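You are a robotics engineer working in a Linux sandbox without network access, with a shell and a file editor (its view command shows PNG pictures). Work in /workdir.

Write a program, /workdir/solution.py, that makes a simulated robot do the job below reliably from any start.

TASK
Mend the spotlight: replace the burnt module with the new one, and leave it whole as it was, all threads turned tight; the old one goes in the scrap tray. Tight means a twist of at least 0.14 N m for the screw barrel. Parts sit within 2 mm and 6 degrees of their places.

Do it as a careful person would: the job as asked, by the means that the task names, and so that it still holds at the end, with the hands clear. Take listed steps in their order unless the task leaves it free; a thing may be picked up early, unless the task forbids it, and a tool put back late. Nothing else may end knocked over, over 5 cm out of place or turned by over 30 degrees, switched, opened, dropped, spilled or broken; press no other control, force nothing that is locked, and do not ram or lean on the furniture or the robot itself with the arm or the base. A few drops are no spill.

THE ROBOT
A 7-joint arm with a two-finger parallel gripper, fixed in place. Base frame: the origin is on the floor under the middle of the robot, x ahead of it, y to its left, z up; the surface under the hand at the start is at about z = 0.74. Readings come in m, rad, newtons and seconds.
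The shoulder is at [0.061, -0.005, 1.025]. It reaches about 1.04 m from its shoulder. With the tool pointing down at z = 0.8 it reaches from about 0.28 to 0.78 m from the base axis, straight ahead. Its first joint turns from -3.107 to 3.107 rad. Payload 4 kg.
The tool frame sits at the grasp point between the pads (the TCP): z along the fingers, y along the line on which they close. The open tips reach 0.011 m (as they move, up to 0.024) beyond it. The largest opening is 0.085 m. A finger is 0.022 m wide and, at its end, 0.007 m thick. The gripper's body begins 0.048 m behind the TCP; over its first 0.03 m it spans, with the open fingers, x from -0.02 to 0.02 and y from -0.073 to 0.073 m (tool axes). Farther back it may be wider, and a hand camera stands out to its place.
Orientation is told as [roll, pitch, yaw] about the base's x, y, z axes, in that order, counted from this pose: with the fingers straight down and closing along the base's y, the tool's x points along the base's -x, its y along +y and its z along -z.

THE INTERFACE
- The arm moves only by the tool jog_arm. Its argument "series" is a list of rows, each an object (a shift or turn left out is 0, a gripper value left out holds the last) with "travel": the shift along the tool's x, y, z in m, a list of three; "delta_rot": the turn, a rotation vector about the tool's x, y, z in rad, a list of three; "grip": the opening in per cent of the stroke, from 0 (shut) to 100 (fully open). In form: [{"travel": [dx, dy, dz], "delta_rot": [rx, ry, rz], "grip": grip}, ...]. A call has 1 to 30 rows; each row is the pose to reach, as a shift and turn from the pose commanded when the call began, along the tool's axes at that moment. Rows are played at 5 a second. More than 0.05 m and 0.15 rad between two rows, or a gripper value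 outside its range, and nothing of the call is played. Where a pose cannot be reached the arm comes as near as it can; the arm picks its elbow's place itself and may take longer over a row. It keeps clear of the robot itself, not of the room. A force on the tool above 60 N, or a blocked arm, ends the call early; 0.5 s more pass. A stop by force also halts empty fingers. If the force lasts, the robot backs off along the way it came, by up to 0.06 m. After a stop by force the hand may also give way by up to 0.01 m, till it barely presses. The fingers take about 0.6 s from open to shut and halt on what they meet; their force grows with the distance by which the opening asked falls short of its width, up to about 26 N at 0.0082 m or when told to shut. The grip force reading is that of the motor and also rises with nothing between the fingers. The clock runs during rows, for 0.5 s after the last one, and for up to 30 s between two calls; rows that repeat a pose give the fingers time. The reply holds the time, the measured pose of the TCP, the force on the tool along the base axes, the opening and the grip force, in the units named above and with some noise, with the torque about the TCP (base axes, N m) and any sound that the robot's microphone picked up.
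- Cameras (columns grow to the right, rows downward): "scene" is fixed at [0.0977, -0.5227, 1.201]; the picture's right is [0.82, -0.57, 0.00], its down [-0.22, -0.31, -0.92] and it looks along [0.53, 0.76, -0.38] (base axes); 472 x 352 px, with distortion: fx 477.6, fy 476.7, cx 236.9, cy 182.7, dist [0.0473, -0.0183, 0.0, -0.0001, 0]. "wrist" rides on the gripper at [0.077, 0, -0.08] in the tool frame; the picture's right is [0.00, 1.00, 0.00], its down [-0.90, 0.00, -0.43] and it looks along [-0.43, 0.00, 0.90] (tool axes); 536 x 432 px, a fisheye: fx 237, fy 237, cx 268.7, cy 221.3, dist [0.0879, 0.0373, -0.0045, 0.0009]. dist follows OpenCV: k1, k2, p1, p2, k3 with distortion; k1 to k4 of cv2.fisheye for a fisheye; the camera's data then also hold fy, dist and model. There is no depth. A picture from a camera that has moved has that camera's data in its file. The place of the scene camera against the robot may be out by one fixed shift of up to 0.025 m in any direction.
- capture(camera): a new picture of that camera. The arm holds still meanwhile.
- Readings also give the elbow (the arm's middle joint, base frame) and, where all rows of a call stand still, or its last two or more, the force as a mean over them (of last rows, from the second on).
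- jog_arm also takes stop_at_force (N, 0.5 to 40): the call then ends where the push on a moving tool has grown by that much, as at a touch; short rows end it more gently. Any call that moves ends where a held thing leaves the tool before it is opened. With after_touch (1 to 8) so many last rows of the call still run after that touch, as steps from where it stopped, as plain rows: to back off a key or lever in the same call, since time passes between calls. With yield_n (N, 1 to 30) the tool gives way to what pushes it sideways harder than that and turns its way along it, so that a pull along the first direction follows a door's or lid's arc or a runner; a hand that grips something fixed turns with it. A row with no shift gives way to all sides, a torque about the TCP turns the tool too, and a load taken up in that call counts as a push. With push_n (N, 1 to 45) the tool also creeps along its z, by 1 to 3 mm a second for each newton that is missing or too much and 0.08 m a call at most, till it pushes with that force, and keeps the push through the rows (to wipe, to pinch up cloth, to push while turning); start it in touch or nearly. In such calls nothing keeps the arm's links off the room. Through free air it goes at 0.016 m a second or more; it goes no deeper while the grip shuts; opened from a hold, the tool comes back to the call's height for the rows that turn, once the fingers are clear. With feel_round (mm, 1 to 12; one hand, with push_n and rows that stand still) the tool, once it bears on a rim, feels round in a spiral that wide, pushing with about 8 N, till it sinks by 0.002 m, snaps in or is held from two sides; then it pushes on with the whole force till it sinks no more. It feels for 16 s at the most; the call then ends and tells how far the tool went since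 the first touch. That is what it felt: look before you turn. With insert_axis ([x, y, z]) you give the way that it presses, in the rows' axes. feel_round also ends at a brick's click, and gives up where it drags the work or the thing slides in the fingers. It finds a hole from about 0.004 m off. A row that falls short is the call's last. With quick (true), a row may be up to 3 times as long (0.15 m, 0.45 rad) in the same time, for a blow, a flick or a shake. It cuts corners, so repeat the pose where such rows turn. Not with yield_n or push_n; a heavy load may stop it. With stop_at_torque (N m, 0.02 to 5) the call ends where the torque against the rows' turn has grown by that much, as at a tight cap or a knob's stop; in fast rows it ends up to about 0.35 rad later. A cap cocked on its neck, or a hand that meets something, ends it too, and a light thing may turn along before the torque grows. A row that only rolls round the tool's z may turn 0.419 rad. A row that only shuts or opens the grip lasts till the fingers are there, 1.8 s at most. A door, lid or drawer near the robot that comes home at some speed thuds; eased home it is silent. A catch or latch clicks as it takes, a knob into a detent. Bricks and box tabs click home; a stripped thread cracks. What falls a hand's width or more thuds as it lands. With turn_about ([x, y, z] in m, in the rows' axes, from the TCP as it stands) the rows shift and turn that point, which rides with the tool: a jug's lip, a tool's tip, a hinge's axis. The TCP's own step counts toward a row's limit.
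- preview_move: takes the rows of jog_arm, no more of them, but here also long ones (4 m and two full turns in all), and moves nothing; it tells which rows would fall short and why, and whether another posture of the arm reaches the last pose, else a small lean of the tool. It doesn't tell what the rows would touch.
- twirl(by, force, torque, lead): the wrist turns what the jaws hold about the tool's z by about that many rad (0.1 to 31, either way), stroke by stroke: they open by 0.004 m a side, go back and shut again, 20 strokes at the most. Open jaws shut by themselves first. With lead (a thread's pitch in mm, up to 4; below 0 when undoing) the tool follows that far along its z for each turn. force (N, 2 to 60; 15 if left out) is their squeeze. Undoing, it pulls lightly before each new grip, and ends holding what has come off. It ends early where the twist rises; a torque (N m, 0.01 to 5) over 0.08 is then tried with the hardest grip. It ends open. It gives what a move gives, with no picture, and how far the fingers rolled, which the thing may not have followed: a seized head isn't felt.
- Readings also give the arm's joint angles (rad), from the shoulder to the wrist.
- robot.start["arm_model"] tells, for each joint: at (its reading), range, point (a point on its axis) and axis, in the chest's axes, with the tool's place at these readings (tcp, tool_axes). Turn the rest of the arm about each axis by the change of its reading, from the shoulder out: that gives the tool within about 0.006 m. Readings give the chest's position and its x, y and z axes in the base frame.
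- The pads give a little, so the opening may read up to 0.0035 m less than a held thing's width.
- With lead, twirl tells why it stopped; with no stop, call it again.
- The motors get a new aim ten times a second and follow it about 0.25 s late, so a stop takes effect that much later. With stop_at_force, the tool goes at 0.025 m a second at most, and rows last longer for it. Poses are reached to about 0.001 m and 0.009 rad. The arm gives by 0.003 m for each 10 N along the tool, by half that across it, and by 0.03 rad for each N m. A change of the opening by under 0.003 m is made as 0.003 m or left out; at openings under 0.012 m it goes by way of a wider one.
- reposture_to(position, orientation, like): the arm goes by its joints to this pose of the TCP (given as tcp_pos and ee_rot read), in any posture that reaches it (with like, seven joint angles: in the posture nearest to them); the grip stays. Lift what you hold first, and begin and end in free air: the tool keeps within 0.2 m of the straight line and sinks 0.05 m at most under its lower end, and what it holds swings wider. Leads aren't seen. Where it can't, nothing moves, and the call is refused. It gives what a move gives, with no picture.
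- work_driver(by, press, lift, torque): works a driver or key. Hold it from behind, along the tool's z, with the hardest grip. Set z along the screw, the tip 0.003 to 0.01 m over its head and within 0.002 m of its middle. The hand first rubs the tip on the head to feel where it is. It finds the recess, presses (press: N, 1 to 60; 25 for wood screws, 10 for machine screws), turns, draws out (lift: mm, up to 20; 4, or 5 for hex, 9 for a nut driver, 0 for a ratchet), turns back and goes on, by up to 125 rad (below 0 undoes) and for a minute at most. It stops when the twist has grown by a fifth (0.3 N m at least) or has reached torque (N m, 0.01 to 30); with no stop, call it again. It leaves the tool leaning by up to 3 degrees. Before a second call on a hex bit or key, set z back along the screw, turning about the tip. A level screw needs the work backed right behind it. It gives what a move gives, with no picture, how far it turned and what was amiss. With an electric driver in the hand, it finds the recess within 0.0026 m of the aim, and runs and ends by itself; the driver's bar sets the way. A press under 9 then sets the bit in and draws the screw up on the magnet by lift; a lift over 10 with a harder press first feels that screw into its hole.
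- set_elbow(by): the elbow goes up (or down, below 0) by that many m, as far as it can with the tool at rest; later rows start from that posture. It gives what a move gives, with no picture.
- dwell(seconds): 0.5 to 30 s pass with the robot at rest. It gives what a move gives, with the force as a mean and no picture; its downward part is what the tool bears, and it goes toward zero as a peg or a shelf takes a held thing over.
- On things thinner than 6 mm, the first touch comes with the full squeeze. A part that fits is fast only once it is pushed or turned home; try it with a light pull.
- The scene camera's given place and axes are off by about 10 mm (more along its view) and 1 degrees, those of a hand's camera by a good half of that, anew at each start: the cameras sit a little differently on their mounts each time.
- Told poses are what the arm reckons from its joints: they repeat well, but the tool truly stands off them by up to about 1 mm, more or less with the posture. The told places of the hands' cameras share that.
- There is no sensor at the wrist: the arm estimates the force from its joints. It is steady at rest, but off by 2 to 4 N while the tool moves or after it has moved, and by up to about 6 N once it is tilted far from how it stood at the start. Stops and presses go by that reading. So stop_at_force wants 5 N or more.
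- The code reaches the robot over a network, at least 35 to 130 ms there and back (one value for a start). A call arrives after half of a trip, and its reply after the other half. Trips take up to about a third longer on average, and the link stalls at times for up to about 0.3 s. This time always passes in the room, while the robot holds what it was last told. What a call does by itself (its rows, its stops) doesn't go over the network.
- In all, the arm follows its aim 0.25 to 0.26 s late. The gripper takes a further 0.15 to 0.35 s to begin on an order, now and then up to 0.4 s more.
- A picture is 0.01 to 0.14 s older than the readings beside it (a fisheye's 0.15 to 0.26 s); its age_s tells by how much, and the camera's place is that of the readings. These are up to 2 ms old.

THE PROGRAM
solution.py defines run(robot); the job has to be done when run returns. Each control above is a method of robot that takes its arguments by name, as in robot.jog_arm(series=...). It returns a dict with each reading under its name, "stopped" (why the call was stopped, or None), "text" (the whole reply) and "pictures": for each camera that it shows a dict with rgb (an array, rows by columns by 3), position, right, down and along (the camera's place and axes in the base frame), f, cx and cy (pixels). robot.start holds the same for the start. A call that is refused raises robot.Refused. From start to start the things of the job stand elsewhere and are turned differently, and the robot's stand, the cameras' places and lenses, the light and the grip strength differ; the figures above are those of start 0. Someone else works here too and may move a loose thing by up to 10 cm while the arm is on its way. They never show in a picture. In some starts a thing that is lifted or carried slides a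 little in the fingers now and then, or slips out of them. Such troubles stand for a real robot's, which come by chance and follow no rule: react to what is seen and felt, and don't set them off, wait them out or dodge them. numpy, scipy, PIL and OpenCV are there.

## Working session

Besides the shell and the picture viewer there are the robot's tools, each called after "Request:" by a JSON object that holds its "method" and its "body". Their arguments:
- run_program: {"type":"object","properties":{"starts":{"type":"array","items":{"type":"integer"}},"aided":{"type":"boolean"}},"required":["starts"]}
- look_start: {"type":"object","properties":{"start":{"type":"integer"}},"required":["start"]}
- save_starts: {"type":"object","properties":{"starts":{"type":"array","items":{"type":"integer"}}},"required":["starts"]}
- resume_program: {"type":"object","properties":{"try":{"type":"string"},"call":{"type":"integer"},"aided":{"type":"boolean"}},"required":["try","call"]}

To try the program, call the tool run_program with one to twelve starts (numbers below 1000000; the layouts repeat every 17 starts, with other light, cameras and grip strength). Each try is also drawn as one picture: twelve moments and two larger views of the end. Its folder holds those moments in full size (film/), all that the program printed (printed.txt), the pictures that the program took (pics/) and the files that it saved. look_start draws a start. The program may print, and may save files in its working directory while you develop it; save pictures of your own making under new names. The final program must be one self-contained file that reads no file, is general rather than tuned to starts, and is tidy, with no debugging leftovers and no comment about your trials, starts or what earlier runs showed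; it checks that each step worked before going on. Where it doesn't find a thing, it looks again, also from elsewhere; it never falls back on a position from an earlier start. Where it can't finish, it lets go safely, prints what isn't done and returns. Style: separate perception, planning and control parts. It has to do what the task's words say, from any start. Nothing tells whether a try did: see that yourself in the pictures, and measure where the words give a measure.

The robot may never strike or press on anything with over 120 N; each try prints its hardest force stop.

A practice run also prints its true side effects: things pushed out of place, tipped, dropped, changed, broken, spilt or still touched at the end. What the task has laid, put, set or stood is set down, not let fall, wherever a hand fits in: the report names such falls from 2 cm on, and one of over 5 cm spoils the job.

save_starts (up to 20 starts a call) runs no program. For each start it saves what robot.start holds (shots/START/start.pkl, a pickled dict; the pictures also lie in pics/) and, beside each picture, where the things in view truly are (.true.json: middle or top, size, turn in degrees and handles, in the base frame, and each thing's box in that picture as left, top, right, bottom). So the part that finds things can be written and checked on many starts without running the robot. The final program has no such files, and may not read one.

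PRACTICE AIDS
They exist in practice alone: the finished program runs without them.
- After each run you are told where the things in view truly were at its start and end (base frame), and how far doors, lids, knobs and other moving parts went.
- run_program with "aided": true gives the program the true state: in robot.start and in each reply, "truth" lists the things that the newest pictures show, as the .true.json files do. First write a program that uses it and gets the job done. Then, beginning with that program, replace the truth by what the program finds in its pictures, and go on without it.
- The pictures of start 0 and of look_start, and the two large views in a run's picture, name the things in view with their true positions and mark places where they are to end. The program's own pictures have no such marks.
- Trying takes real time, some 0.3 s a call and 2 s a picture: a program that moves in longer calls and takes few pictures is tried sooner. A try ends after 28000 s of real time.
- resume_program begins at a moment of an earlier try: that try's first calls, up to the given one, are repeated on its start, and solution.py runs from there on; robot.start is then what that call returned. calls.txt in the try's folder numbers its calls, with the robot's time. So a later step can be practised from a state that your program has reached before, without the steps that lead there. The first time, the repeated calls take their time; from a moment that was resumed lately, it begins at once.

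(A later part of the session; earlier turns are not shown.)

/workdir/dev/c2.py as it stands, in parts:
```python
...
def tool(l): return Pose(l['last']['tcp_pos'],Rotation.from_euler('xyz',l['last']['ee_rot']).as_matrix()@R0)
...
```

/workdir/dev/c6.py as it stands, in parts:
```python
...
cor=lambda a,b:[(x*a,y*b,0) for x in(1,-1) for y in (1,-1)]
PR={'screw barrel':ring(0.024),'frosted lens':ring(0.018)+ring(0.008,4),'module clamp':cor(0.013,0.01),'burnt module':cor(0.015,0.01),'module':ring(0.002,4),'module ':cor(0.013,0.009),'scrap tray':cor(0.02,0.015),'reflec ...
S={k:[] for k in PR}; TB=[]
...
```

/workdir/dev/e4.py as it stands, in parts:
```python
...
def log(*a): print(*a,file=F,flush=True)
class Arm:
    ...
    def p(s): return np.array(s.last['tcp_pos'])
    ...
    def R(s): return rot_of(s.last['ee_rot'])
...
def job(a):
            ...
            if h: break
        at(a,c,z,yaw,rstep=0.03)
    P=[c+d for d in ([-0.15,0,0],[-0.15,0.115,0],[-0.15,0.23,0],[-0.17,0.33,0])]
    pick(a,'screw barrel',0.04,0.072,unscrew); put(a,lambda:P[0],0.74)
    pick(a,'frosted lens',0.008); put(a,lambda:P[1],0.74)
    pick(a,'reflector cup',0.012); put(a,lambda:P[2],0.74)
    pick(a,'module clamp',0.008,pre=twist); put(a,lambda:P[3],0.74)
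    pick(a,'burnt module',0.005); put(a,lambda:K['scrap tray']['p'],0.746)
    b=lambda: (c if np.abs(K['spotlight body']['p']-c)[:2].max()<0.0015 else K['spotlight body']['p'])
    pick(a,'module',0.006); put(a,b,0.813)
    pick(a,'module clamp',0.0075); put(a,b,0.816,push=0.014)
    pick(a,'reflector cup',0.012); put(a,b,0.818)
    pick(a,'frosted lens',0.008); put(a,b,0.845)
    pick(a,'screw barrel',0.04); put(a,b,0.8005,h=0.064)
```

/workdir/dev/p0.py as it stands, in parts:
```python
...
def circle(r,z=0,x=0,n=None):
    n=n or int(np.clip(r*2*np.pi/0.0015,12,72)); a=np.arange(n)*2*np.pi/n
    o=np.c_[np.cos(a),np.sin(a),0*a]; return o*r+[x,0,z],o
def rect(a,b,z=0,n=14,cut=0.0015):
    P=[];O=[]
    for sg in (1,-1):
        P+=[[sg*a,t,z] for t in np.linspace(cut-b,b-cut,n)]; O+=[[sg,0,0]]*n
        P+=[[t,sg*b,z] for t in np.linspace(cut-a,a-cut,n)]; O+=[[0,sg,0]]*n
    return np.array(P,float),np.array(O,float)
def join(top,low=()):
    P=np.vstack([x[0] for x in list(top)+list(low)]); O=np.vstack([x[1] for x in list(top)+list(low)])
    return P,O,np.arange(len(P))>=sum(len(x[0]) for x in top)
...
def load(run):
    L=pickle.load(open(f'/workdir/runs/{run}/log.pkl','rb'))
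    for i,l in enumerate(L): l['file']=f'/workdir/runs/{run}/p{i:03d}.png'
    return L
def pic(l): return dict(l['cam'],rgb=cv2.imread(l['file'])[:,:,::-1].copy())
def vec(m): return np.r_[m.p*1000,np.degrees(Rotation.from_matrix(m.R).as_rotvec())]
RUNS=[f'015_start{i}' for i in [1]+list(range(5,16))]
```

View /workdir/v/a.png

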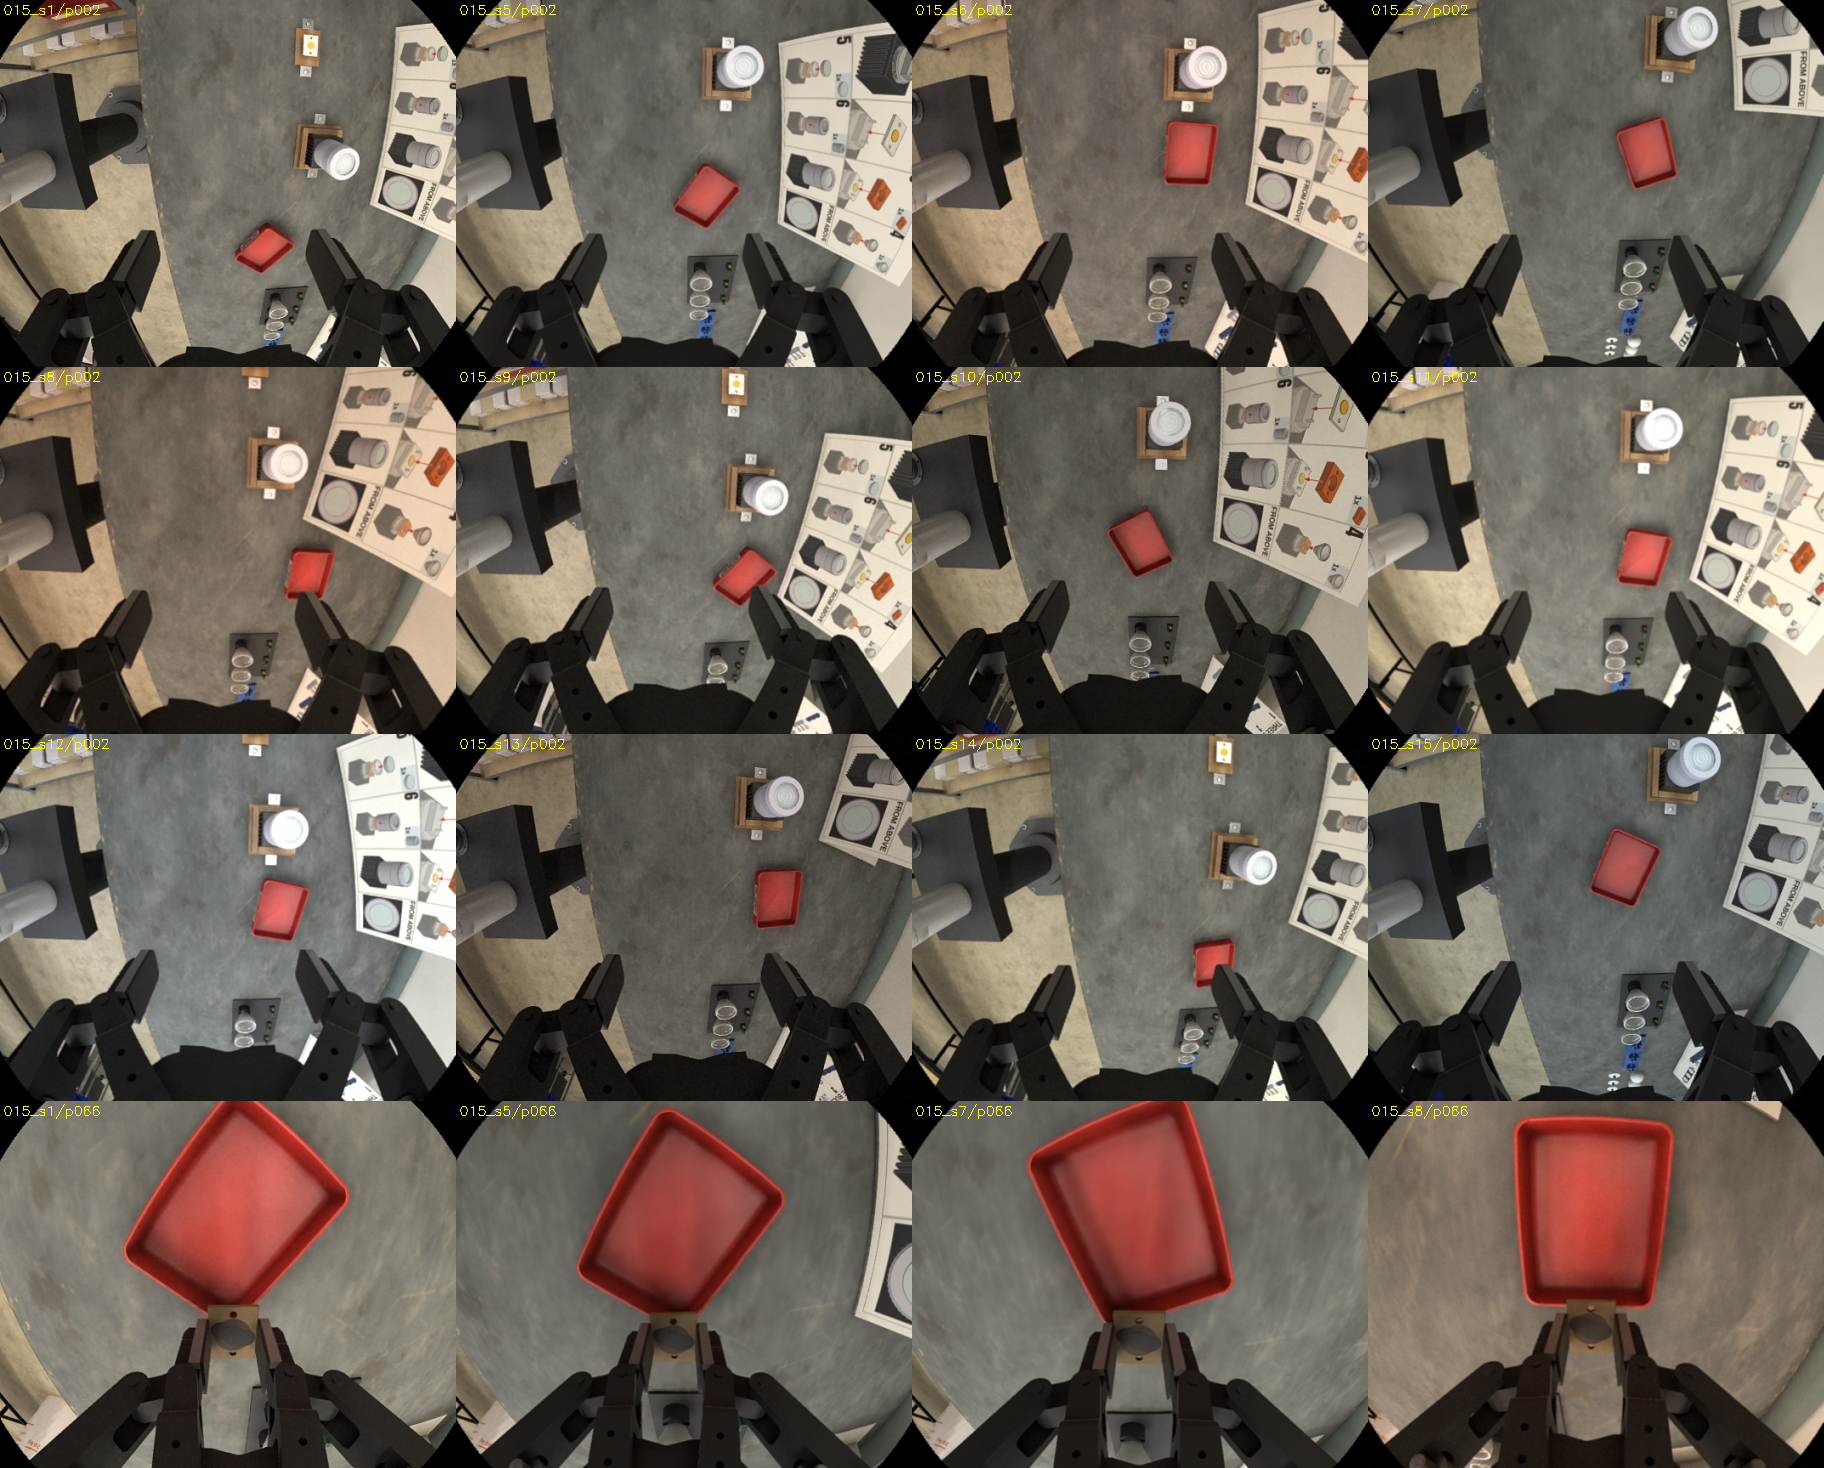

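```bash
cd /workdir && cat > src/a_head.py <<'EOF'
"""Mend the spotlight: take it apart, swap the burnt module for the new one, and rebuild it.

The file has five parts: geometry, descriptions of the things and the hand, perception (edge
models fitted to wrist pictures), planning (where to look, grip and park), and control (arm
motions, checked skills and the job itself). Units are metres, radians, newtons and seconds.
"""
from dataclasses import dataclass

import cv2
import numpy as np
from scipy.spatial.transform import Rotation


# =================================================================================================
# Geometry
# =================================================================================================

def turn(x=0.0, y=0.0, z=0.0):
    """The rotation matrix of a rotation vector."""
    return cv2.Rodrigues(np.array([x, y, z], float))[0]


def unit(vectors):
    return vectors / (np.linalg.norm(vectors, axis=-1, keepdims=True) + 1e-12)


def apart(a, b):
    """The horizontal distance between points."""
    return np.linalg.norm(np.asarray(a)[..., :2] - np.asarray(b)[..., :2], axis=-1)


class Pose:
    """A rigid placement: position p and rotation matrix R."""

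    def __init__(self, p=(0.0, 0.0, 0.0), R=np.eye(3)):
        self.p = np.array(p, float)
        self.R = np.array(R, float)

    def __matmul__(self, other):
        return Pose(self.apply(other.p), self.R @ other.R)

    def inverse(self):
        return Pose(-self.R.T @ self.p, self.R.T)

    def apply(self, points):
        return points @ self.R.T + self.p

    def nudged(self, shift=(0.0, 0.0, 0.0), rotation=(0.0, 0.0, 0.0)):
        """Shifted and turned along its own axes."""
        return self @ Pose(shift, turn(*rotation))

    def shifted(self, x=0.0, y=0.0, z=0.0):
        """Shifted along the axes of the frame that it is given in."""
        return Pose(self.p + (x, y, z), self.R)

    def at_height(self, z):
        return self.shifted(z=z - self.z)

    def step_to(self, other):
        """The shift and rotation vector, in its own axes, that lead to another pose."""
        step = self.inverse() @ other
        return step.p, Rotation.from_matrix(step.R).as_rotvec()

    @property
    def z(self):
        return self.p[2]

    @property
    def yaw(self):
        return np.arctan2(-self.R[0, 1], self.R[1, 1])

    @property
    def tilt(self):
        return np.arccos(np.clip(self.R[2, 2], -1.0, 1.0))


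def upright(place, z, yaw):
    return Pose((place[0], place[1], z), turn(z=yaw))


# =================================================================================================
# The things and the hand
# =================================================================================================

class Outline:
    """Points on the edges of a solid.

    Each has a tangent, the normals of the two faces that meet there, and a shade: 1 where the
    inner side is known to be the lighter one, -1 for the outer side, 0 if it can be either.
    """

    def __init__(self, *pieces):
        self.points, self.tangents, self.faces, self.shades = map(np.concatenate, zip(*pieces))


def level_edge(points, outward, hole=False, under=False, shade=0):
    """A piece of outline where a top face (or an underside) meets a wall."""
    cap = np.tile([0.0, 0.0, -1.0 if under else 1.0], (len(points), 1))
    faces = np.stack([cap, cap if hole else outward], axis=1)
    return points, np.cross(cap, outward), faces, np.full(len(points), shade)


def spokes(count):
    angles = np.arange(count) * 2 * np.pi / count
    return np.column_stack([np.cos(angles), np.sin(angles), np.zeros(count)])


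def corners(x, y, z=0.0):
    return np.array([[x, y, z], [-x, y, z], [-x, -y, z], [x, -y, z]])


def ring(radius, z=0.0, x=0.0, **kind):
    outward = spokes(int(np.clip(radius * 3500, 12, 64)))
    return level_edge(outward * radius + (x, 0.0, z), outward, **kind)


def frame(length, width, z=0.0, trim=0.06, **kind):
    """A rectangle, without the given share of each side at its corners."""
    ends = corners(length / 2, width / 2, z)
    shares = np.linspace(trim, 1 - trim, 14)[:, None]
    points = np.vstack([a + (b - a) * shares for a, b in zip(ends, np.roll(ends, -1, axis=0))])
    return level_edge(points, np.repeat(np.roll(spokes(4), -1, axis=0), len(shares), axis=0), **kind)


def pin_holes(z=0.0, under=False):
    return [ring(0.002, z, x, hole=True, under=under) for x in (0.014, -0.014)]


def stroke(start, end, count):
    """A straight piece of outline that is seen from every side."""
    tangent = unit(np.subtract(end, start))
    return (np.linspace(start, end, count), np.tile(tangent, (count, 1)),
            np.tile([[1.0, 0.0, 0.0], [-1.0, 0.0, 0.0]], (count, 1, 1)), np.zeros(count))


@dataclass(frozen=True)
class Colour:
    """Ranges of hue (degrees, -90 to 270), saturation and value."""
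    hue: tuple = (-90, 270)
    saturation: tuple = (0.0, 1.0)
    value: tuple = (0.0, 1.0)


@dataclass(frozen=True, eq=False)
class Thing:
    """Something to be seen. Its frame sits in the middle of its top, x along its length."""
    name: str
    outline: Outline
    colour: Colour
    probes: np.ndarray          # points that show this colour
    length: float = 0.0
    width: float = 0.0          # across the jaws
    height: float = 0.0
    level: float = 0.0          # of its top over the bench, where it is at first
    grip: float = 0.0           # how far below its top the finger tips take it
    entry: float = 0.0          # how far over its seat it first meets the lamp

    @property
    def is_round(self):
        return self.length == self.width

    @property
    def box(self):
        return np.vstack([corners(self.length / 2, self.width / 2, z) for z in (0.0, -self.height)])


PALE = Colour(saturation=(0.0, 0.3), value=(0.22, 1.0))

BARREL = Thing(
    "screw barrel",
    Outline(ring(0.028), ring(0.0195, hole=True), ring(0.0288, -0.066, under=True)),
    PALE, spokes(8) * 0.024, 0.058, 0.058, 0.066, level=0.122, grip=0.04, entry=0.058)
LENS = Thing(
    "frosted lens",
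    Outline(ring(0.0233), ring(0.0234, -0.009, under=True)),
    PALE, np.vstack([spokes(8) * 0.019, spokes(4) * 0.008]), 0.047, 0.047, 0.013,
    level=0.118, grip=0.0075, entry=0.004)
CUP = Thing(
    "reflector cup",
    Outline(ring(0.0231, shade=1), ring(0.0209, hole=True, shade=-1)),
    Colour(), spokes(4) * 0.022, 0.046, 0.046, 0.031, level=0.109, grip=0.012, entry=0.007)
CLAMP = Thing(
    "module clamp",
    Outline(frame(0.038, 0.03), ring(0.0091, hole=True), *pin_holes(),
            frame(0.038, 0.03, -0.009, under=True)),
    Colour((12, 30), (0.42, 1.0), (0.25, 1.0)), corners(0.013, 0.01), 0.038, 0.03, 0.009,
    level=0.085, grip=0.0075, entry=0.006)
OLD_MODULE = Thing(
    "burnt module",
    Outline(frame(0.038, 0.028), frame(0.038, 0.028, -0.003, under=True)),
    Colour((18, 50), (0.22, 0.65), (0.12, 0.85)), corners(0.0155, 0.0105), 0.038, 0.028, 0.003,
    level=0.076, grip=0.006)
NEW_MODULE = Thing(
    "new module",
    Outline(frame(0.038, 0.028), ring(0.0068, 0.0004, hole=True), *pin_holes(),
            frame(0.038, 0.028, -0.003, under=True)),
    Colour((30, 65), (0.4, 1.0), (0.3, 1.0)), spokes(4) * 0.002, 0.038, 0.028, 0.003,
    level=0.021, grip=0.006, entry=0.009)
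BODY = Thing(
    "spotlight body",
    Outline(ring(0.0242, shade=1), frame(0.061, 0.061, -0.0072, trim=0.1)),
    Colour(), corners(0.025, 0.025, -0.007), 0.062, 0.062, 0.058, level=0.0635)
TRAY = Thing(
    "scrap tray",
    Outline(frame(0.13, 0.1, trim=0.12)),
    Colour((-15, 14), (0.35, 1.0), (0.15, 1.0)), corners(0.035, 0.025, -0.013), 0.13, 0.1, 0.03,
    level=0.03)

# The silhouette of the fully opened pads, in the tool frame.
FINGERS = Thing(
    "fingers",
    Outline(*[stroke(np.multiply(start, (1, side, 1)), np.multiply(end, (1, side, 1)), count)
              for side in (1, -1) for start, end, count in (
                  ((0.00983, 0.04406, 0.00927), (0.01034, 0.04782, 0.00880), 8),
                  ((0.01095, 0.04921, 0.00697), (0.01062, 0.04957, 0.00108), 6),
                  ((0.00571, 0.04292, 0.01171), (-0.00643, 0.04280, 0.01146), 10),
                  ((-0.01104, 0.04276, 0.00325), (-0.01060, 0.04252, -0.02004), 16))]),
    Colour(value=(0.0, 0.3)), np.vstack([corners(0.004, 0.043, z) for z in (0.004, -0.012)]))

FULLY_OPEN = 0.085
FINGERS_DOWN = np.diag([-1.0, 1.0, -1.0])       # the tool's axes at roll, pitch and yaw 0
GIVEN_CAMERA = Pose((0.077, 0.0, -0.0798), turn(y=-np.arcsin(0.43)) @ turn(z=np.pi / 2))


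def tip_reach(opening):
    """How far the finger tips stand beyond the TCP; they swing on links as the jaws shut."""
    return np.sqrt(0.0575 ** 2 - (opening / 2 - 0.0055) ** 2) - 0.033


def hand_boxes(opening):
    """The corners of boxes round the pads, the links and the palm, in the tool frame."""
    tip, inner = tip_reach(opening), opening / 2
    spans = [((-0.04, 0.0), (-0.045, 0.045), (-0.07, -0.046))]
    for side in (1, -1):
        spans.append(((-0.012, 0.012), (side * inner, side * (inner + 0.013)), (tip - 0.04, tip)))
        spans.append(((-0.02, 0.018), (side * inner, side * 0.075), (-0.07, tip - 0.036)))
    return [np.array([(x, y, z) for x in xs for y in ys for z in zs]) for xs, ys, zs in spans]


EOF
cat > src/b_perception.py <<'EOF'
# =================================================================================================
# Perception
# =================================================================================================

# How far a fit may stray from its guess: shifts and turns along the thing's own axes.
ON_LEVEL = (0.01, 0.01, 0.0005, 0.0, 0.0, 0.3)
UPRIGHT = (0.01, 0.01, 0.005, 0.0, 0.0, 0.3)
FREE = (0.01, 0.01, 0.01, 0.2, 0.2, 0.3)
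FIRMLY_HELD = (0.0004, 0.0003, 0.0006, 0.003, 0.003, 0.01)
SLID = (0.005, 0.0003, 0.005, 0.003, 0.05, 0.01)

RECOGNISED = 0.62       # the share of an outline that has to lie on edges of the picture


class Picture:
    """A fisheye picture of the wrist camera, with the tool's pose at that moment."""

    def __init__(self, data):
        self.image = cv2.GaussianBlur(np.asarray(data["rgb"], np.float32), (0, 0), 0.6)
        self.hsv = cv2.cvtColor(np.minimum(self.image / 255, 1), cv2.COLOR_RGB2HSV)
        self.hsv[..., 0] = (self.hsv[..., 0] + 90) % 360 - 90
        self.grain = self._edge_directions()
        self.focus = np.array([data["f"], data["fy"]])
        self.centre = np.array([data["cx"], data["cy"]])
        self.bend = np.append(np.asarray(data["dist"])[::-1], 1.0)
        axes = np.column_stack([data["right"], data["down"], data["along"]])
        camera = Pose(data["position"], Rotation.from_matrix(axes).as_matrix())
        self.tool = camera @ GIVEN_CAMERA.inverse()

    def _edge_directions(self):
        """For each pixel, the cosine and sine of twice its edge's angle, faded where it is faint."""
        dx, dy = (cv2.Sobel(self.image, cv2.CV_32F, *order) / 8 for order in ((1, 0), (0, 1)))
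        xx, yy, xy = (dx * dx).mean(axis=2), (dy * dy).mean(axis=2), (dx * dy).mean(axis=2)
        return cv2.GaussianBlur(np.dstack([xx - yy, 2 * xy]) / (xx + yy + 25)[..., None], (0, 0), 1.0)

    def project(self, points):
        """The pixels of points in the camera's frame."""
        off_axis = np.hypot(points[..., 0], points[..., 1]) + 1e-9
        angle = np.arctan2(off_axis, points[..., 2])
        scale = angle * np.polyval(self.bend, angle ** 2) / off_axis
        return points[..., :2] * scale[..., None] * self.focus + self.centre

    def rays(self, pixels):
        """The directions of pixels in the camera's frame."""
        flat = (pixels - self.centre) / self.focus
        angles = np.linspace(0.0, 1.5, 200)
        angle = np.interp(np.linalg.norm(flat, axis=1), angles * np.polyval(self.bend, angles ** 2), angles)
        return np.column_stack([unit(flat) * np.sin(angle)[:, None], np.cos(angle)])

    def nearest_edges(self, pixels, normals, shades, reach):
        """For each pixel: how far along its normal the likeliest edge lies, and its contrast."""
        steps = np.arange(-reach - 1.5, reach + 1.51, 0.5)
        lines = pixels[:, None] + steps[:, None] * normals[:, None]
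        along = (normals[:, ::-1] * (1, -1))[:, None]
        profile = np.mean([cv2.remap(self.image, (lines + side * along).astype(np.float32), None,
                                     cv2.INTER_CUBIC) for side in (-0.8, 0.0, 0.8)], axis=0)
        fall = profile[:, :-2] - profile[:, 2:]
        contrast = np.sqrt((fall ** 2).mean(axis=2)) * (fall.mean(axis=2) * shades[:, None] >= 0)
        before, here, after = contrast[:, :-2], contrast[:, 1:-1], contrast[:, 2:]
        steps = steps[2:-2]
        merit = ((here >= before) & (here > after)) * here / (here + 8) * np.exp(-(steps / reach) ** 2 / 2)
        best = np.arange(len(pixels)), merit.argmax(axis=1)
        curve = np.minimum(before[best] - 2 * here[best] + after[best], -1e-6)
        fraction = np.clip((before[best] - after[best]) / curve, -1, 1) / 4
        return steps[best[1]] + fraction, here[best] * (merit[best] > 0)


def look_up(image, pixels):
    """The image's values at the nearest pixels."""
    columns = np.clip(np.rint(pixels[..., 0]), 0, image.shape[1] - 1).astype(int)
    rows = np.clip(np.rint(pixels[..., 1]), 0, image.shape[0] - 1).astype(int)
    return image[rows, columns]


class View:
    """A picture with the camera's pose in some frame, and boxes that block its sight."""

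    def __init__(self, picture, camera, blinds=()):
        self.picture, self.camera = picture, camera
        self.open = np.zeros(picture.image.shape[:2], np.uint8)
        cv2.circle(self.open, tuple(int(c) for c in picture.centre), int(1.2 * picture.focus[0]), 1, -1)
        self.open[:3] = self.open[-3:] = self.open[:, :3] = self.open[:, -3:] = 0
        for box in blinds:
            between = (box[:, None] + box[None]).reshape(-1, 3) / 2
            cv2.fillConvexPoly(self.open, cv2.convexHull(np.rint(self.project(between)).astype(np.int32)), 0)

    def project(self, points):
        return self.picture.project((points - self.camera.p) @ self.camera.R)

    def sees(self, pixels):
        return look_up(self.open, pixels) > 0

    def grid(self, z, pitch=2.0):
        """The points at height z that lie behind a grid of pixels."""
        rows, columns = self.open.shape
        pixels = np.mgrid[0:columns:pitch, 0:rows:pitch].reshape(2, -1).T
        rays = self.picture.rays(pixels[self.sees(pixels)]) @ self.camera.R.T
        rays = rays[rays[:, 2] < -0.35]
        return self.camera.p + rays * ((z - self.camera.z) / rays[:, 2:])

    def facing(self, outline, pose):
        """Which points of an outline lie on the side that is turned to the camera."""
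        toward = unit(pose.inverse().apply(self.camera.p) - outline.points)
        return np.einsum("nfk,nk->nf", outline.faces, toward).max(axis=1) > 0.25

    def trace(self, points, tangents):
        """The pixels of edge points, and the edge's outward normals in the picture."""
        pixels = self.project(points)
        along = self.project(points + 1e-4 * tangents) - pixels
        return pixels, unit(along[..., ::-1] * (-1, 1))

    def coloured(self, thing, rotation, places):
        """At which of the places the picture has the thing's colour."""
        pixels = self.project(places[:, None] + thing.probes @ rotation.T)
        low, high = np.transpose([thing.colour.hue, thing.colour.saturation, thing.colour.value])
        hsv = look_up(self.picture.hsv, pixels)
        return ((hsv >= low) & (hsv <= high)).all(axis=2).mean(axis=1) > 0.7

    def likeness(self, thing, rotation, places):
        """How well the picture's edges follow the thing's outline at each place, up to 1."""
        outline = thing.outline
        chosen = np.flatnonzero(self.facing(outline, Pose(places.mean(axis=0), rotation)))
        chosen = chosen[::max(1, len(chosen) // 40)]
        pixels, normals = self.trace(places[:, None] + outline.points[chosen] @ rotation.T,
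                                     outline.tangents[chosen] @ rotation.T)
        grain, x, y = look_up(self.picture.grain, pixels), normals[..., 0], normals[..., 1]
        return ((grain[..., 0] * (x * x - y * y) + grain[..., 1] * 2 * x * y) * self.sees(pixels)).mean(axis=1)

    def is_bare(self, centre, radius):
        """Whether a level disc is in sight and shows nothing but the plain grey bench."""
        steps = np.arange(-radius, radius + 1e-6, 0.002)
        x, y = np.meshgrid(steps, steps)
        pixels = self.project(np.dstack([x, y, 0 * x]) + centre)
        disc = np.hypot(x, y) <= radius
        seen = disc & (cv2.erode(look_up(self.open, pixels), np.ones((7, 7), np.uint8)) > 0)
        if seen.sum() < 0.6 * disc.sum():
            return False
        patch = np.log(cv2.GaussianBlur(look_up(self.picture.image, pixels), (0, 0), 1.0) + 10)
        steep = cv2.morphologyEx(patch, cv2.MORPH_GRADIENT, np.ones((3, 3), np.uint8)).max(axis=2)
        saturation = np.median(look_up(self.picture.hsv, pixels)[seen, 1])
        return (steep[seen] > 0.22).sum() < 6 and saturation < 0.3


@dataclass
class Match:
    pose: Pose
    support: float      # the share of the outline found, in the view that shows least of it


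def fit(thing, views, guess, spread, reaches=(4.0, 2.5, 1.5, 1.5)):
    """Move a guessed pose until the thing's outline lies on the edges in all the views.

    A slight change of scale is fitted too, so that edges that bloom don't pass for depth.
    """
    outline = thing.outline
    sigma = np.append(spread, 0.004)
    free = np.flatnonzero(sigma)
    state = np.zeros(7)

    def placed(values):
        return guess.nudged(values[:3], values[3:6]).apply(outline.points * (1 + values[6]))

    for reach in reaches:
        pose, points = guess.nudged(state[:3], state[3:6]), placed(state)
        varied = np.array([placed(state + 1e-5 * np.eye(7)[i]) for i in free])
        found = []
        for view in views:
            facing = view.facing(outline, pose)
            pixels, normals = view.trace(points, outline.tangents @ pose.R.T)
            seen = facing & view.sees(pixels)
            if seen.sum() <= 0.4 * facing.sum():
                return Match(guess, 0.0)
            pixels, normals = pixels[seen], normals[seen]
            slopes = ((view.project(varied[:, seen]) - pixels) * normals).sum(axis=2).T / 1e-5
            found.append((slopes, *view.picture.nearest_edges(pixels, normals, outline.shades[seen], reach)))
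        slopes, offsets, contrast = map(np.concatenate, zip(*found))
        step = np.zeros(len(free))
        for tolerance in reach / np.array([1, 2, 3, 4, 4]):
            weights = 4 * contrast ** 2 / (contrast ** 2 + 36) / (1 + ((offsets - slopes @ step) / tolerance) ** 2)
            step = np.linalg.solve(slopes.T @ (slopes * weights[:, None]) + np.diag(sigma[free] ** -2),
                                   slopes.T @ (weights * offsets) - state[free] / sigma[free] ** 2)
        state[free] += step
    support = min(np.mean((np.abs(offsets - slopes @ step) < 0.9) & (contrast > 3.5))
                  for slopes, offsets, contrast in found)
    return Match(guess.nudged(state[:3], state[3:6]), support)


def search(thing, views, trials, spread, tries=5):
    """The best match among trial poses, which come as pairs of a rotation and many places."""
    view, ranked = views[0], []
    for rotation, places in trials:
        places = places[view.coloured(thing, rotation, places)]
        if len(places):
            batches = np.array_split(places, len(places) // 4000 + 1)
            scores = np.concatenate([view.likeness(thing, rotation, batch) for batch in batches])
            for _ in range(tries):
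                best = scores.argmax()
                ranked.append((scores[best], Pose(places[best], rotation)))
                scores[np.linalg.norm(places - places[best], axis=1) < 0.004] = 0.0
    ranked.sort(key=lambda entry: -entry[0])
    matches = [fit(thing, views, pose, spread) for score, pose in ranked[:tries] if score > 0.15]
    return max(matches, key=lambda match: match.support, default=Match(Pose(), 0.0))


def search_level(thing, views, z, near, radius, spread=UPRIGHT):
    """Look for a thing that stands upright with its top at about z, within a radius of a place."""
    places = views[0].grid(z)
    places = places[apart(places, near) < radius]
    yaws = [WORK_YAW] if thing.is_round else WORK_YAW + np.radians(np.arange(-90, 90, 7.5))
    return search(thing, views, [(turn(z=yaw), places) for yaw in yaws], spread)


class Eye:
    """The wrist camera."""

    def __init__(self, robot):
        self.robot = robot
        self.mount = GIVEN_CAMERA

    def picture(self):
        return Picture(self.robot.capture(camera="wrist")["pictures"]["wrist"])

    def calibrate(self, pictures):
        """Find how the camera truly sits on the hand, from pictures of the open fingers."""
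        views = [View(picture, GIVEN_CAMERA) for picture in pictures]
        places = np.mgrid[-14:15, -14:15, -14:15].reshape(3, -1).T * 0.0013
        match = search(FINGERS, views, [(np.eye(3), places)], (0.01, 0.01, 0.01, 0.01, 0.01, 0.01))
        if match.support > RECOGNISED:
            self.mount = match.pose.inverse() @ GIVEN_CAMERA
        return match.support > RECOGNISED

    def view(self, picture, opening, load=()):
        """A picture as a view of the room, past the hand and the box of what it holds."""
        blinds = [picture.tool.apply(box) for box in (*hand_boxes(opening), *load)]
        return View(picture, picture.tool @ self.mount, blinds)

    def find_in_hand(self, picture, part, expected):
        """The match of a part between the pads, in the tool frame."""
        views = [View(picture, self.mount)]
        firm = fit(part, views, expected, FIRMLY_HELD, reaches=(2.5, 1.5, 1.5))
        if firm.support > 0.8 and np.linalg.norm(firm.pose.p - expected.p) < 0.001:
            return firm
        places = np.mgrid[-18:19, 0:1, -24:40].reshape(3, -1).T * 0.0008 + expected.p
        trials = [(expected.R @ turn(y=pitch), places) for pitch in np.arange(-0.6, 0.61, 0.1)]
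        slid = search(part, views, trials, SLID)
        moved = np.linalg.norm(firm.pose.p - expected.p) >= 0.001
        return slid if slid.support > firm.support + (-0.05 if moved else 0.1) else firm


EOF
cat > dev/lib.py <<'EOF'
import sys,glob,pickle,time
exec(open('/workdir/src/a_head.py').read()+open('/workdir/src/b_perception.py').read()); WORK_YAW=-np.pi/2
np.set_printoptions(precision=2,suppress=True,linewidth=200)
from p0 import load,pic,RUNS,vec
EOF
cat > dev/t1.py <<'EOF'
from lib import *
MO=pickle.load(open('mounts.pkl','rb'))
TH={'screw barrel':BARREL,'frosted lens':LENS,'reflector cup':CUP,'module clamp':CLAMP,'burnt module':OLD_MODULE,'module':NEW_MODULE,'scrap tray':TRAY}
def top(t):
    if 'top' in t: return np.array(t['top'][:2]+[0.77])
    return np.array(t['centre'][:2]+[t['foot_top_z'][1]])
if __name__=='__main__':
  out={}
  for run in RUNS:
    L=load(run); eye=Eye(None); t0=time.time(); ok=eye.calibrate([Picture(pic(L[i])) for i in (2,3)]); out[run]=(eye.mount.p,eye.mount.R)
    print(run,ok,vec(eye.mount@(GIVEN_CAMERA@Pose(*MO[run])).inverse()),round(time.time()-t0,2))
    for i in (2,14):
      v=eye.view(Picture(pic(L[i])),0.085); s=''
      for n in ('screw barrel','module','scrap tray'):
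        t0=time.time(); m=search_level(TH[n],[v],0.74+TH[n].level,(0.5,0.1),0.6); t=L[i]['truth'].get(n)
        s+=f"  {n} {m.support:.2f} {(m.pose.p-top(t))*1000 if t else m.pose.p} {np.degrees(m.pose.yaw)-(t['yaw'] if t else 0):.1f} {time.time()-t0:.1f}s"
      print(s)
  pickle.dump(out,open('fmounts.pkl','wb'))
EOF
cd dev && python3 t1.py; python3 -c "
import pickle
for i in range(17):
    s=pickle.load(open(f'/workdir/shots/{i}/start.pkl','rb')); print(s['chest position'],s['tcp_pos'],s['gripper_width'],end=' | ')
print(s['arm_model'])"
```

```text
015_start1 True [-0.144 -0.034 -0.173 -0.024 -0.194 -0.092] 0.13
  screw barrel 0.96 [-1.256 -1.589 -0.025] 0.0 0.3s  module 1.00 [-1.621 -2.981 -0.403] 0.2 0.4s  scrap tray 1.00 [ 0.1   -6.242 -6.077] -0.3 0.4s
  screw barrel 0.97 [-0.816 -1.323 -0.665] -0.0 0.3s  module 1.00 [-0.848 -1.814 -2.507] -0.2 0.4s  scrap tray 0.98 [-3.234 -6.642 -4.917] -0.6 0.4s
015_start5 True [-0.086 -0.065  0.175 -0.219 -0.089 -0.198] 0.11
  screw barrel 0.94 [ 0.702 -1.501  0.021] -0.0 0.4s  module 0.50 [ 490.257 -288.997    4.136] 74.3 0.4s  scrap tray 1.00 [ 1.608 -4.159 -9.022] 0.3 0.4s
  screw barrel 0.99 [ 0.902 -0.914 -0.057] -0.0 0.3s  module 1.00 [ 1.024 -1.041 -1.022] 0.2 0.5s  scrap tray 1.00 [ 0.318 -6.796 -6.892] 0.2 0.5s
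015_start6 True [0.05  0.077 0.25  0.204 0.057 0.029] 0.11
  screw barrel 0.98 [-0.415 -0.138 -0.3  ] -0.0 0.3s  module 0.62 [  85.815 -755.644    2.75 ] 6.8 0.4s  scrap tray 1.00 [-1.205 -0.79  -9.022] -0.6 0.5s
  screw barrel 0.98 [-0.643 -0.551 -1.097] -0.0 0.3s  module 1.00 [-0.412 -0.54  -1.455] -0.2 0.5s  scrap tray 1.00 [ 0.794 -4.411 -7.91 ] -0.4 0.5s
015_start7 True [ 0.327  0.277  0.189  0.233  0.172 -0.127] 0.13
  screw barrel 0.99 [-1.582  1.051 -0.013] 0.0 0.4s  module 0.65 [  82.752 -829.387    5.066] 3.1 0.5s  scrap tray 1.00 [-1.308 -0.16  -9.572] -0.4 0.5s
  screw barrel 1.00 [-0.754  0.081 -0.75 ] -0.0 0.4s  module 1.00 [-1.342  0.383  0.202] -0.3 0.5s  scrap tray 0.98 [-0.179 -4.542 -8.366] -0.2 0.5s
015_start8 True [ 0.186  0.309 -0.25   0.213  0.125 -0.012] 0.1
  screw barrel 0.92 [-1.196 -0.97  -0.737] -0.0 0.3s  module 0.64 [  84.334 -680.619    0.316] 4.0 0.4s  scrap tray 1.00 [-2.332 -1.903 -7.762] -0.9 0.4s
  screw barrel 0.98 [-0.564 -1.225 -2.35 ] -0.0 0.3s  module 1.00 [-0.627 -1.559 -1.943] -0.6 0.4s  scrap tray 0.98 [-2.372 -4.473 -8.057] -0.6 0.5s
015_start9 True [ 0.045  0.075  0.409 -0.038  0.045 -0.163] 0.12
  screw barrel 0.97 [0.05  0.893 0.702] 0.0 0.4s  module 1.00 [-0.759 -0.373  1.724] 0.1 0.5s  scrap tray 1.00 [ 3.855 -1.034 -7.048] 0.0 0.4s
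  screw barrel 0.99 [ 0.253  0.312 -1.276] -0.0 0.3s  module 1.00 [-0.15   0.248 -1.431] 0.1 0.4s  scrap tray 1.00 [ 0.636 -3.864 -8.712] -0.5 0.5s
015_start10 True [-0.138 -0.164 -0.478  0.019  0.117  0.163] 0.12
  screw barrel 0.90 [0.899 0.334 1.536] -0.0 0.3s  module 0.69 [ 359.187 -266.106   -0.71 ] 64.6 0.4s  scrap tray 1.00 [ 1.626 -1.266 -9.535] 0.2 0.5s
  screw barrel 0.98 [ 0.13  -0.199 -0.967] -0.0 0.3s  module 1.00 [ 0.663  0.35  -1.02 ] -0.1 0.5s  scrap tray 1.00 [-0.651 -5.303 -8.199] 0.3 0.5s
015_start11 True [-0.301 -0.029  0.304  0.102  0.578 -0.164] 0.11
  screw barrel 0.86 [ -46.367 -506.457   -8.945] -0.0 0.4s  module 0.68 [ 434.679 -424.794    0.586] 68.0 0.5s  scrap tray 1.00 [  0.262   0.84  -10.171] -0.4 0.5s
  screw barrel 0.98 [-0.111  1.025 -0.763] -0.0 0.3s  module 1.00 [-0.245  1.242  1.214] 0.1 0.5s  scrap tray 0.95 [ 2.098 -3.234 -8.705] -0.3 0.5s
015_start12 True [ 0.247  0.178  0.699  0.086 -0.06  -0.262] 0.11
  screw barrel 0.79 [ -46.798 -423.013    2.077] 0.0 0.3s  module 0.74 [ 494.226 -270.297   -2.17 ] 85.0 0.4s  scrap tray 1.00 [ 0.87  -1.241 -8.709] -0.5 0.4s
  screw barrel 0.99 [ 0.252 -0.44  -0.957] -0.0 0.3s  module 1.00 [-0.211 -0.86  -0.777] 0.2 0.4s  scrap tray 1.00 [-0.847 -3.531 -7.324] -0.2 0.5s
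015_start13 True [-0.145  0.002  0.     0.054  0.125 -0.121] 0.14
  screw barrel 0.97 [0.753 0.38  0.224] -0.0 0.3s  module 0.68 [  87.105 -757.469    2.799] 5.0 0.4s  scrap tray 0.98 [ 2.205 -1.359 -6.878] 0.1 0.4s
  screw barrel 0.98 [ 0.041  0.258 -0.476] -0.0 0.3s  module 1.00 [-0.207  0.598 -1.962] 0.0 0.4s  scrap tray 1.00 [-0.273 -4.214 -6.428] 0.1 0.5s
015_start14 True [-0.04  -0.03  -0.885  0.055  0.362  0.036] 0.14
  screw barrel 0.96 [-0.505  2.246  0.619] 0.0 0.4s  module 1.00 [-0.731  2.683  0.274] -0.0 0.5s  scrap tray 0.97 [ 0.463 -1.116 -7.985] -1.6 0.4s
  screw barrel 0.97 [-0.12   1.019 -0.999] -0.0 0.3s  module 1.00 [-0.823  1.673 -0.302] 0.2 0.4s  scrap tray 0.98 [ 2.176 -3.759 -8.773] -0.1 0.5s
015_start15 True [ 0.194  0.018 -0.406 -0.001 -0.217 -0.12 ] 0.14
  screw barrel 0.99 [-0.857 -1.331 -1.293] 0.0 0.4s  module 0.52 [  86.352 -766.62    -1.719] 29.1 0.4s  scrap tray 1.00 [-0.502 -1.043 -8.971] -0.2 0.5s
  screw barrel 1.00 [-0.191 -1.606 -0.898] -0.0 0.4s  module 1.00 [-0.692 -1.972 -1.923] -0.2 0.4s  scrap tray 0.98 [-2.587 -5.27  -6.574] -0.2 0.5s
[0.0002, -0.0001, 1.0248] [0.4012, 0.2255, 1.1003] 0.0853 | [0.0, 0.0, 1.0249] [0.4264, 0.2862, 1.0716] 0.0851 | [0.0001, 0.0, 1.0249] [0.4492, 0.0996, 1.087] 0.0851 | [0.0001, -0.0, 1.0247] [0.3677, 0.2969, 1.025] 0.0851 | [-0.0001, 0.0002, 1.0245] [0.519, 0.02, 1.0466] 0.0851 | [0.0002, 0.0, 1.0248] [0.4481, 0.0865, 1.0464] 0.0851 | [-0.0001, 0.0001, 1.0249] [0.4059, 0.2357, 1.0961] 0.0851 | [0.0001, -0.0, 1.0249] [0.4593, -0.0056, 1.0257] 0.0853 | [-0.0, 0.0, 1.0248] [0.4584, -0.0341, 1.0292] 0.0853 | [-0.0001, -0.0, 1.0249] [0.3513, 0.2974, 1.0738] 0.0851 | [0.0001, -0.0001, 1.0249] [0.398, 0.2314, 1.1196] 0.0851 | [-0.0001, 0.0001, 1.0248] [0.3728, 0.269, 1.0287] 0.0851 | [0.0001, -0.0002, 1.0248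] [0.4227, 0.1812, 1.1194] 0.0851 | [0.0001, 0.0, 1.0247] [0.4802, 0.0241, 1.0417] 0.0853 | [-0.0001, -0.0, 1.0248] [0.3546, -0.2928, 1.099] 0.0851 | [-0.0002, 0.0001, 1.0249] [0.4482, 0.1016, 1.1175] 0.0853 | [0.0001, -0.0002, 1.0248] [0.443, 0.1236, 1.0449] 0.0853 | {'at': [-0.19338, 0.30299, -0.67317, 1.57429, 0.19216, 1.33116, 2.63824], 'range': [[-3.05433, 3.05433], [-2.19911, 2.19911], [-3.05433, 3.05433], [0.03491, 2.53073], [-3.05433, 3.05433], [-2.04204, 2.04204], [-3.05433, 3.05433]], 'point': [[0.06, 0.0, -0.1284], [0.059, -0.0053, 0.0], [0.1194, -0.0236, 0.2008], [0.1782, -0.0301, 0.4028], [0.3528, 0.0732, 0.3546], [0.4429, 0.123, 0.3296], [0.4429, 0.1233, 0.1621]], 'axis': [[0.0, 0.0, 1.0], [0.1923, 0.9813, 0.0], [-0.2929, 0.0574, -0.9544], [-0.4336, 0.8817, 0.1861], [-0.8511, -0.4686, 0.2367], [-0.4822, 0.8761, 0.0004], [-0.0003, -0.0007, 1.0]], 'slides': [False, False, False, False, False, False, False], 'tcp': [0.4429, 0.1234, 0.0201], 'tool_axes': [[-1.0, 0.0003, -0.0003], [0.0003, 1.0, 0.0007], [0.0003, 0.0007, -1.0]]}
```

```bash
cd /workdir && python3 - <<'EOF'
s=open('src/b_perception.py').read()
old=s[s.index("        profile = np.mean([cv2.remap"):s.index("        before, here, after =")]
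new='''        profiles = np.array([cv2.remap(self.image, (lines + side * along).astype(np.float32), None,
                                       cv2.INTER_CUBIC) for side in (-0.8, 0.0, 0.8)])
        fall = (profiles[:, :, :-2] - profiles[:, :, 2:]).mean(axis=0)
        contrast = np.sqrt((fall ** 2).mean(axis=2)) * (fall.mean(axis=2) * shades[:, None] >= 0)
        askew = np.sqrt(((profiles[0] - profiles[2])[:, 2:-2] ** 2).mean(axis=2)) / 1.6
'''
s=s.replace(old,new)
s=s.replace('''        merit = ((here >= before) & (here > after)) * here / (here + 8) * np.exp(-(steps / reach) ** 2 / 2)
''','''        peaks = (here >= before) & (here > after) & (askew < 0.4 * here + 0.5)
        merit = peaks * here / (here + 8) * np.exp(-(steps / reach) ** 2 / 2)
''')
s=s.replace("seen = facing & view.sees(pixels)\n","seen = facing & view.sees(pixels) & ~look_up(view.picture.glare, pixels)\n")
s=s.replace("        self.grain = self._edge_directions()\n","        self.glare = cv2.erode(self.image.mean(axis=2), np.ones((3, 3), np.uint8)) > 238\n        self.grain = self._edge_directions()\n")
open('src/b_perception.py','w').write(s)
EOF
cd dev && cat > t2.py <<'EOF'
from t1 import *
FM=pickle.load(open('fmounts.pkl','rb'))
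import p0
for run in RUNS:
    if run=='015_start10': continue
    L=load(run); T={}
    for l in L: T.setdefault(l['tag'],l)
    ls=[T['burnt module:seat'],T['burnt module:above'],T['survey']]; t=ls[0]['truth']['scrap tray']
    r=p0.fit(lambda g:p0.join([p0.rect(g[0],g[1],cut=0.015)]),np.array([0.062,0.047]),[p0.View(pic(l)) for l in ls],p0.Pose(top(t),turn(z=np.radians(t['yaw']))),[.01]*3+[0,0,.1],p0.Pose(*MO[run]),[0]*6,0.005)
    print(run,(r['pose'].p-top(t))*1000,r['geo']*1000,r['sup'])
EOF
python3 t2.py; python3 t1.py | cut -c1-150
```

```text
015_start1 [ 0.078 -0.06  -0.941] [62.727 47.571] [0.927 0.536 0.786]
015_start5 [-0.502 -1.463 -1.424] [63.338 48.116] [0.929 0.875 0.661]
015_start6 [-0.477 -0.608 -1.846] [63.295 47.957] [0.946 1.    0.5  ]
015_start7 [-0.276 -0.09  -1.714] [63.294 48.17 ] [0.907 1.    0.75 ]
015_start8 [-0.173 -0.102 -2.048] [62.82  48.001] [0.875 0.607 0.554]
015_start9 [-0.25  -0.238 -2.658] [63.338 48.126] [0.964 0.732 0.661]
015_start11 [-0.096  0.594 -0.807] [62.836 47.712] [0.893 0.804 0.607]
015_start12 [ 0.325 -0.584 -1.853] [63.592 48.19 ] [0.893 0.929 0.75 ]
015_start13 [ 1.012 -0.67  -1.017] [63.399 47.902] [0.821 0.714 0.839]
015_start14 [ 0.423 -0.151 -2.462] [63.148 47.986] [0.893 1.    0.464]
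015_start15 [-0.039 -0.163 -0.871] [63.385 47.517] [0.863 0.714 0.982]
015_start1 True [-0.142 -0.033 -0.175 -0.022 -0.19  -0.09 ] 0.15
  screw barrel 0.96 [-1.299 -1.561  0.004] 0.0 0.4s  module 0.99 [-1.598 -2.946 -0.471] 0.1 0.5s  scrap tray 0.98 [ 0.099 -6.385 -6.23 ] -0.4 0.5s
  screw barrel 0.99 [-0.816 -1.324 -0.69 ] -0.0 0.4s  module 1.00 [-0.854 -1.79  -2.494] -0.2 0.4s  scrap tray 0.98 [-3.257 -6.636 -4.941] -0.6 0.5s
015_start5 True [-0.088 -0.063  0.178 -0.217 -0.077 -0.195] 0.13
  screw barrel 0.94 [ 0.693 -1.463  0.049] -0.0 0.4s  module 0.29 [ 491.661 -287.85     3.276] 77.9 0.4s  scrap tray 1.00 [ 1.593 -4.091 -9.034] 0.3 0
  screw barrel 0.97 [ 0.896 -0.92  -0.118] -0.0 0.4s  module 1.00 [ 1.02  -0.978 -1.012] 0.2 0.5s  scrap tray 1.00 [ 0.281 -6.771 -6.968] 0.2 0.5s
015_start6 True [0.05  0.075 0.25  0.2   0.052 0.026] 0.13
  screw barrel 0.98 [-0.419 -0.16  -0.274] -0.0 0.3s  module 0.48 [-337.529  -78.067   -3.9  ] -88.4 0.5s  scrap tray 0.98 [-1.207 -0.791 -8.948] -0.6
  screw barrel 0.98 [-0.633 -0.563 -1.094] -0.0 0.4s  module 1.00 [-0.409 -0.562 -1.472] -0.2 0.5s  scrap tray 1.00 [ 0.823 -4.412 -7.866] -0.4 0.6s
015_start7 True [ 0.331  0.279  0.183  0.241  0.192 -0.121] 0.15
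  screw barrel 0.99 [-1.595  1.119  0.04 ] 0.0 0.4s  module 0.45 [  83.883 -829.639    2.807] 4.5 0.5s  scrap tray 1.00 [-1.362 -0.054 -9.588] -0.4 0.
  screw barrel 0.98 [-0.773  0.124 -0.763] -0.0 0.4s  module 1.00 [-1.354  0.483  0.268] -0.3 0.5s  scrap tray 0.98 [-0.273 -4.516 -8.499] -0.2 0.6s
015_start8 True [ 0.184  0.303 -0.252  0.197  0.125 -0.029] 0.14
  screw barrel 0.92 [-1.158 -0.943 -0.72 ] -0.0 0.4s  module 0.40 [  84.524 -680.17     0.716] 3.7 0.5s  scrap tray 0.98 [-2.073 -1.947 -7.915] -0.8 0
  screw barrel 0.98 [-0.529 -1.248 -2.391] -0.0 0.4s  module 1.00 [-0.618 -1.577 -1.934] -0.6 0.6s  scrap tray 0.91 [-2.093 -4.527 -8.098] -0.7 0.6s
015_start9 True [ 0.038  0.088  0.399 -0.022  0.028 -0.133] 0.14
  screw barrel 0.98 [0.13  0.732 0.514] 0.0 0.4s  module 0.99 [-0.703 -0.515  1.604] 0.1 0.5s  scrap tray 1.00 [ 3.627 -1.187 -7.076] -0.1 0.5s
  screw barrel 0.98 [ 0.227  0.273 -1.246] -0.0 0.4s  module 1.00 [-0.099  0.196 -1.481] 0.0 0.5s  scrap tray 1.00 [ 0.475 -3.943 -8.627] -0.5 0.5s
015_start10 True [-0.143 -0.16  -0.476  0.023  0.099  0.173] 0.13
  screw barrel 0.89 [0.905 0.257 1.49 ] -0.0 0.3s  module 0.51 [ 357.215 -268.544   -1.099] -14.1 0.4s  scrap tray 1.00 [ 1.589 -1.353 -9.464] 0.2 0.5
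  screw barrel 0.96 [ 0.122 -0.263 -0.99 ] -0.0 0.3s  module 0.99 [ 0.697  0.25  -1.017] 0.0 0.5s  scrap tray 1.00 [-0.705 -5.347 -8.09 ] 0.3 0.5s
015_start11 True [-0.301 -0.029  0.304  0.102  0.578 -0.164] 0.13
  screw barrel 0.94 [-0.946  1.416  3.086] -0.0 0.4s  module 0.47 [ 432.491 -424.041    2.436] 70.2 0.5s  scrap tray 0.96 [  0.308   0.783 -10.31 ] -0
  screw barrel 0.98 [-0.109  1.03  -0.753] -0.0 0.4s  module 1.00 [-0.246  1.247  1.204] 0.1 0.5s  scrap tray 0.95 [ 2.098 -3.234 -8.705] -0.3 0.6s
015_start12 True [ 0.245  0.177  0.694  0.084 -0.074 -0.262] 0.14
  screw barrel 0.95 [-1.529 -0.257  4.117] 0.0 0.4s  module 0.47 [ 488.406 -262.885    2.398] -85.8 0.6s  scrap tray 0.93 [ 1.036 -1.405 -8.905] -0.4 
  screw barrel 0.97 [ 0.255 -0.502 -0.982] -0.0 0.4s  module 1.00 [-0.197 -0.928 -0.794] 0.2 0.5s  scrap tray 1.00 [-0.827 -3.59  -7.311] -0.2 0.6s
015_start13 True [-0.145  0.002  0.     0.054  0.125 -0.121] 0.19
  screw barrel 0.97 [0.747 0.382 0.222] -0.0 0.3s  module 0.48 [  88.462 -760.43     0.522] 7.0 0.5s  scrap tray 0.98 [ 2.367 -1.404 -7.055] 0.1 0.6s
  screw barrel 0.98 [ 0.041  0.262 -0.466] -0.0 0.4s  module 1.00 [-0.212  0.611 -1.999] -0.0 0.5s  scrap tray 1.00 [-0.274 -4.193 -6.39 ] 0.1 0.7s
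015_start14 True [-0.033 -0.034 -0.888  0.049  0.355  0.025] 0.16
  screw barrel 0.99 [-0.526  2.277  0.673] 0.0 0.4s  module 0.99 [-0.811  2.613  0.428] 0.0 0.6s  scrap tray 0.84 [ 1.274 -1.262 -8.336] -0.9 0.5s
  screw barrel 0.94 [-0.103  0.993 -1.031] -0.0 0.4s  module 1.00 [-0.842  1.654 -0.334] 0.2 0.5s  scrap tray 0.98 [ 2.245 -3.798 -8.749] -0.1 0.5s
015_start15 True [ 0.195  0.017 -0.408 -0.002 -0.215 -0.122] 0.18
  screw barrel 0.99 [-0.881 -1.328 -1.249] 0.0 0.4s  module 0.17 [  82.345 -764.153   -0.368] 43.2 0.5s  scrap tray 0.98 [-0.471 -1.037 -8.989] -0.2 0
  screw barrel 0.98 [-0.187 -1.607 -0.914] -0.0 0.5s  module 1.00 [-0.692 -1.959 -1.927] -0.2 0.5s  scrap tray 0.98 [-2.576 -5.259 -6.579] -0.2 0.6s
```

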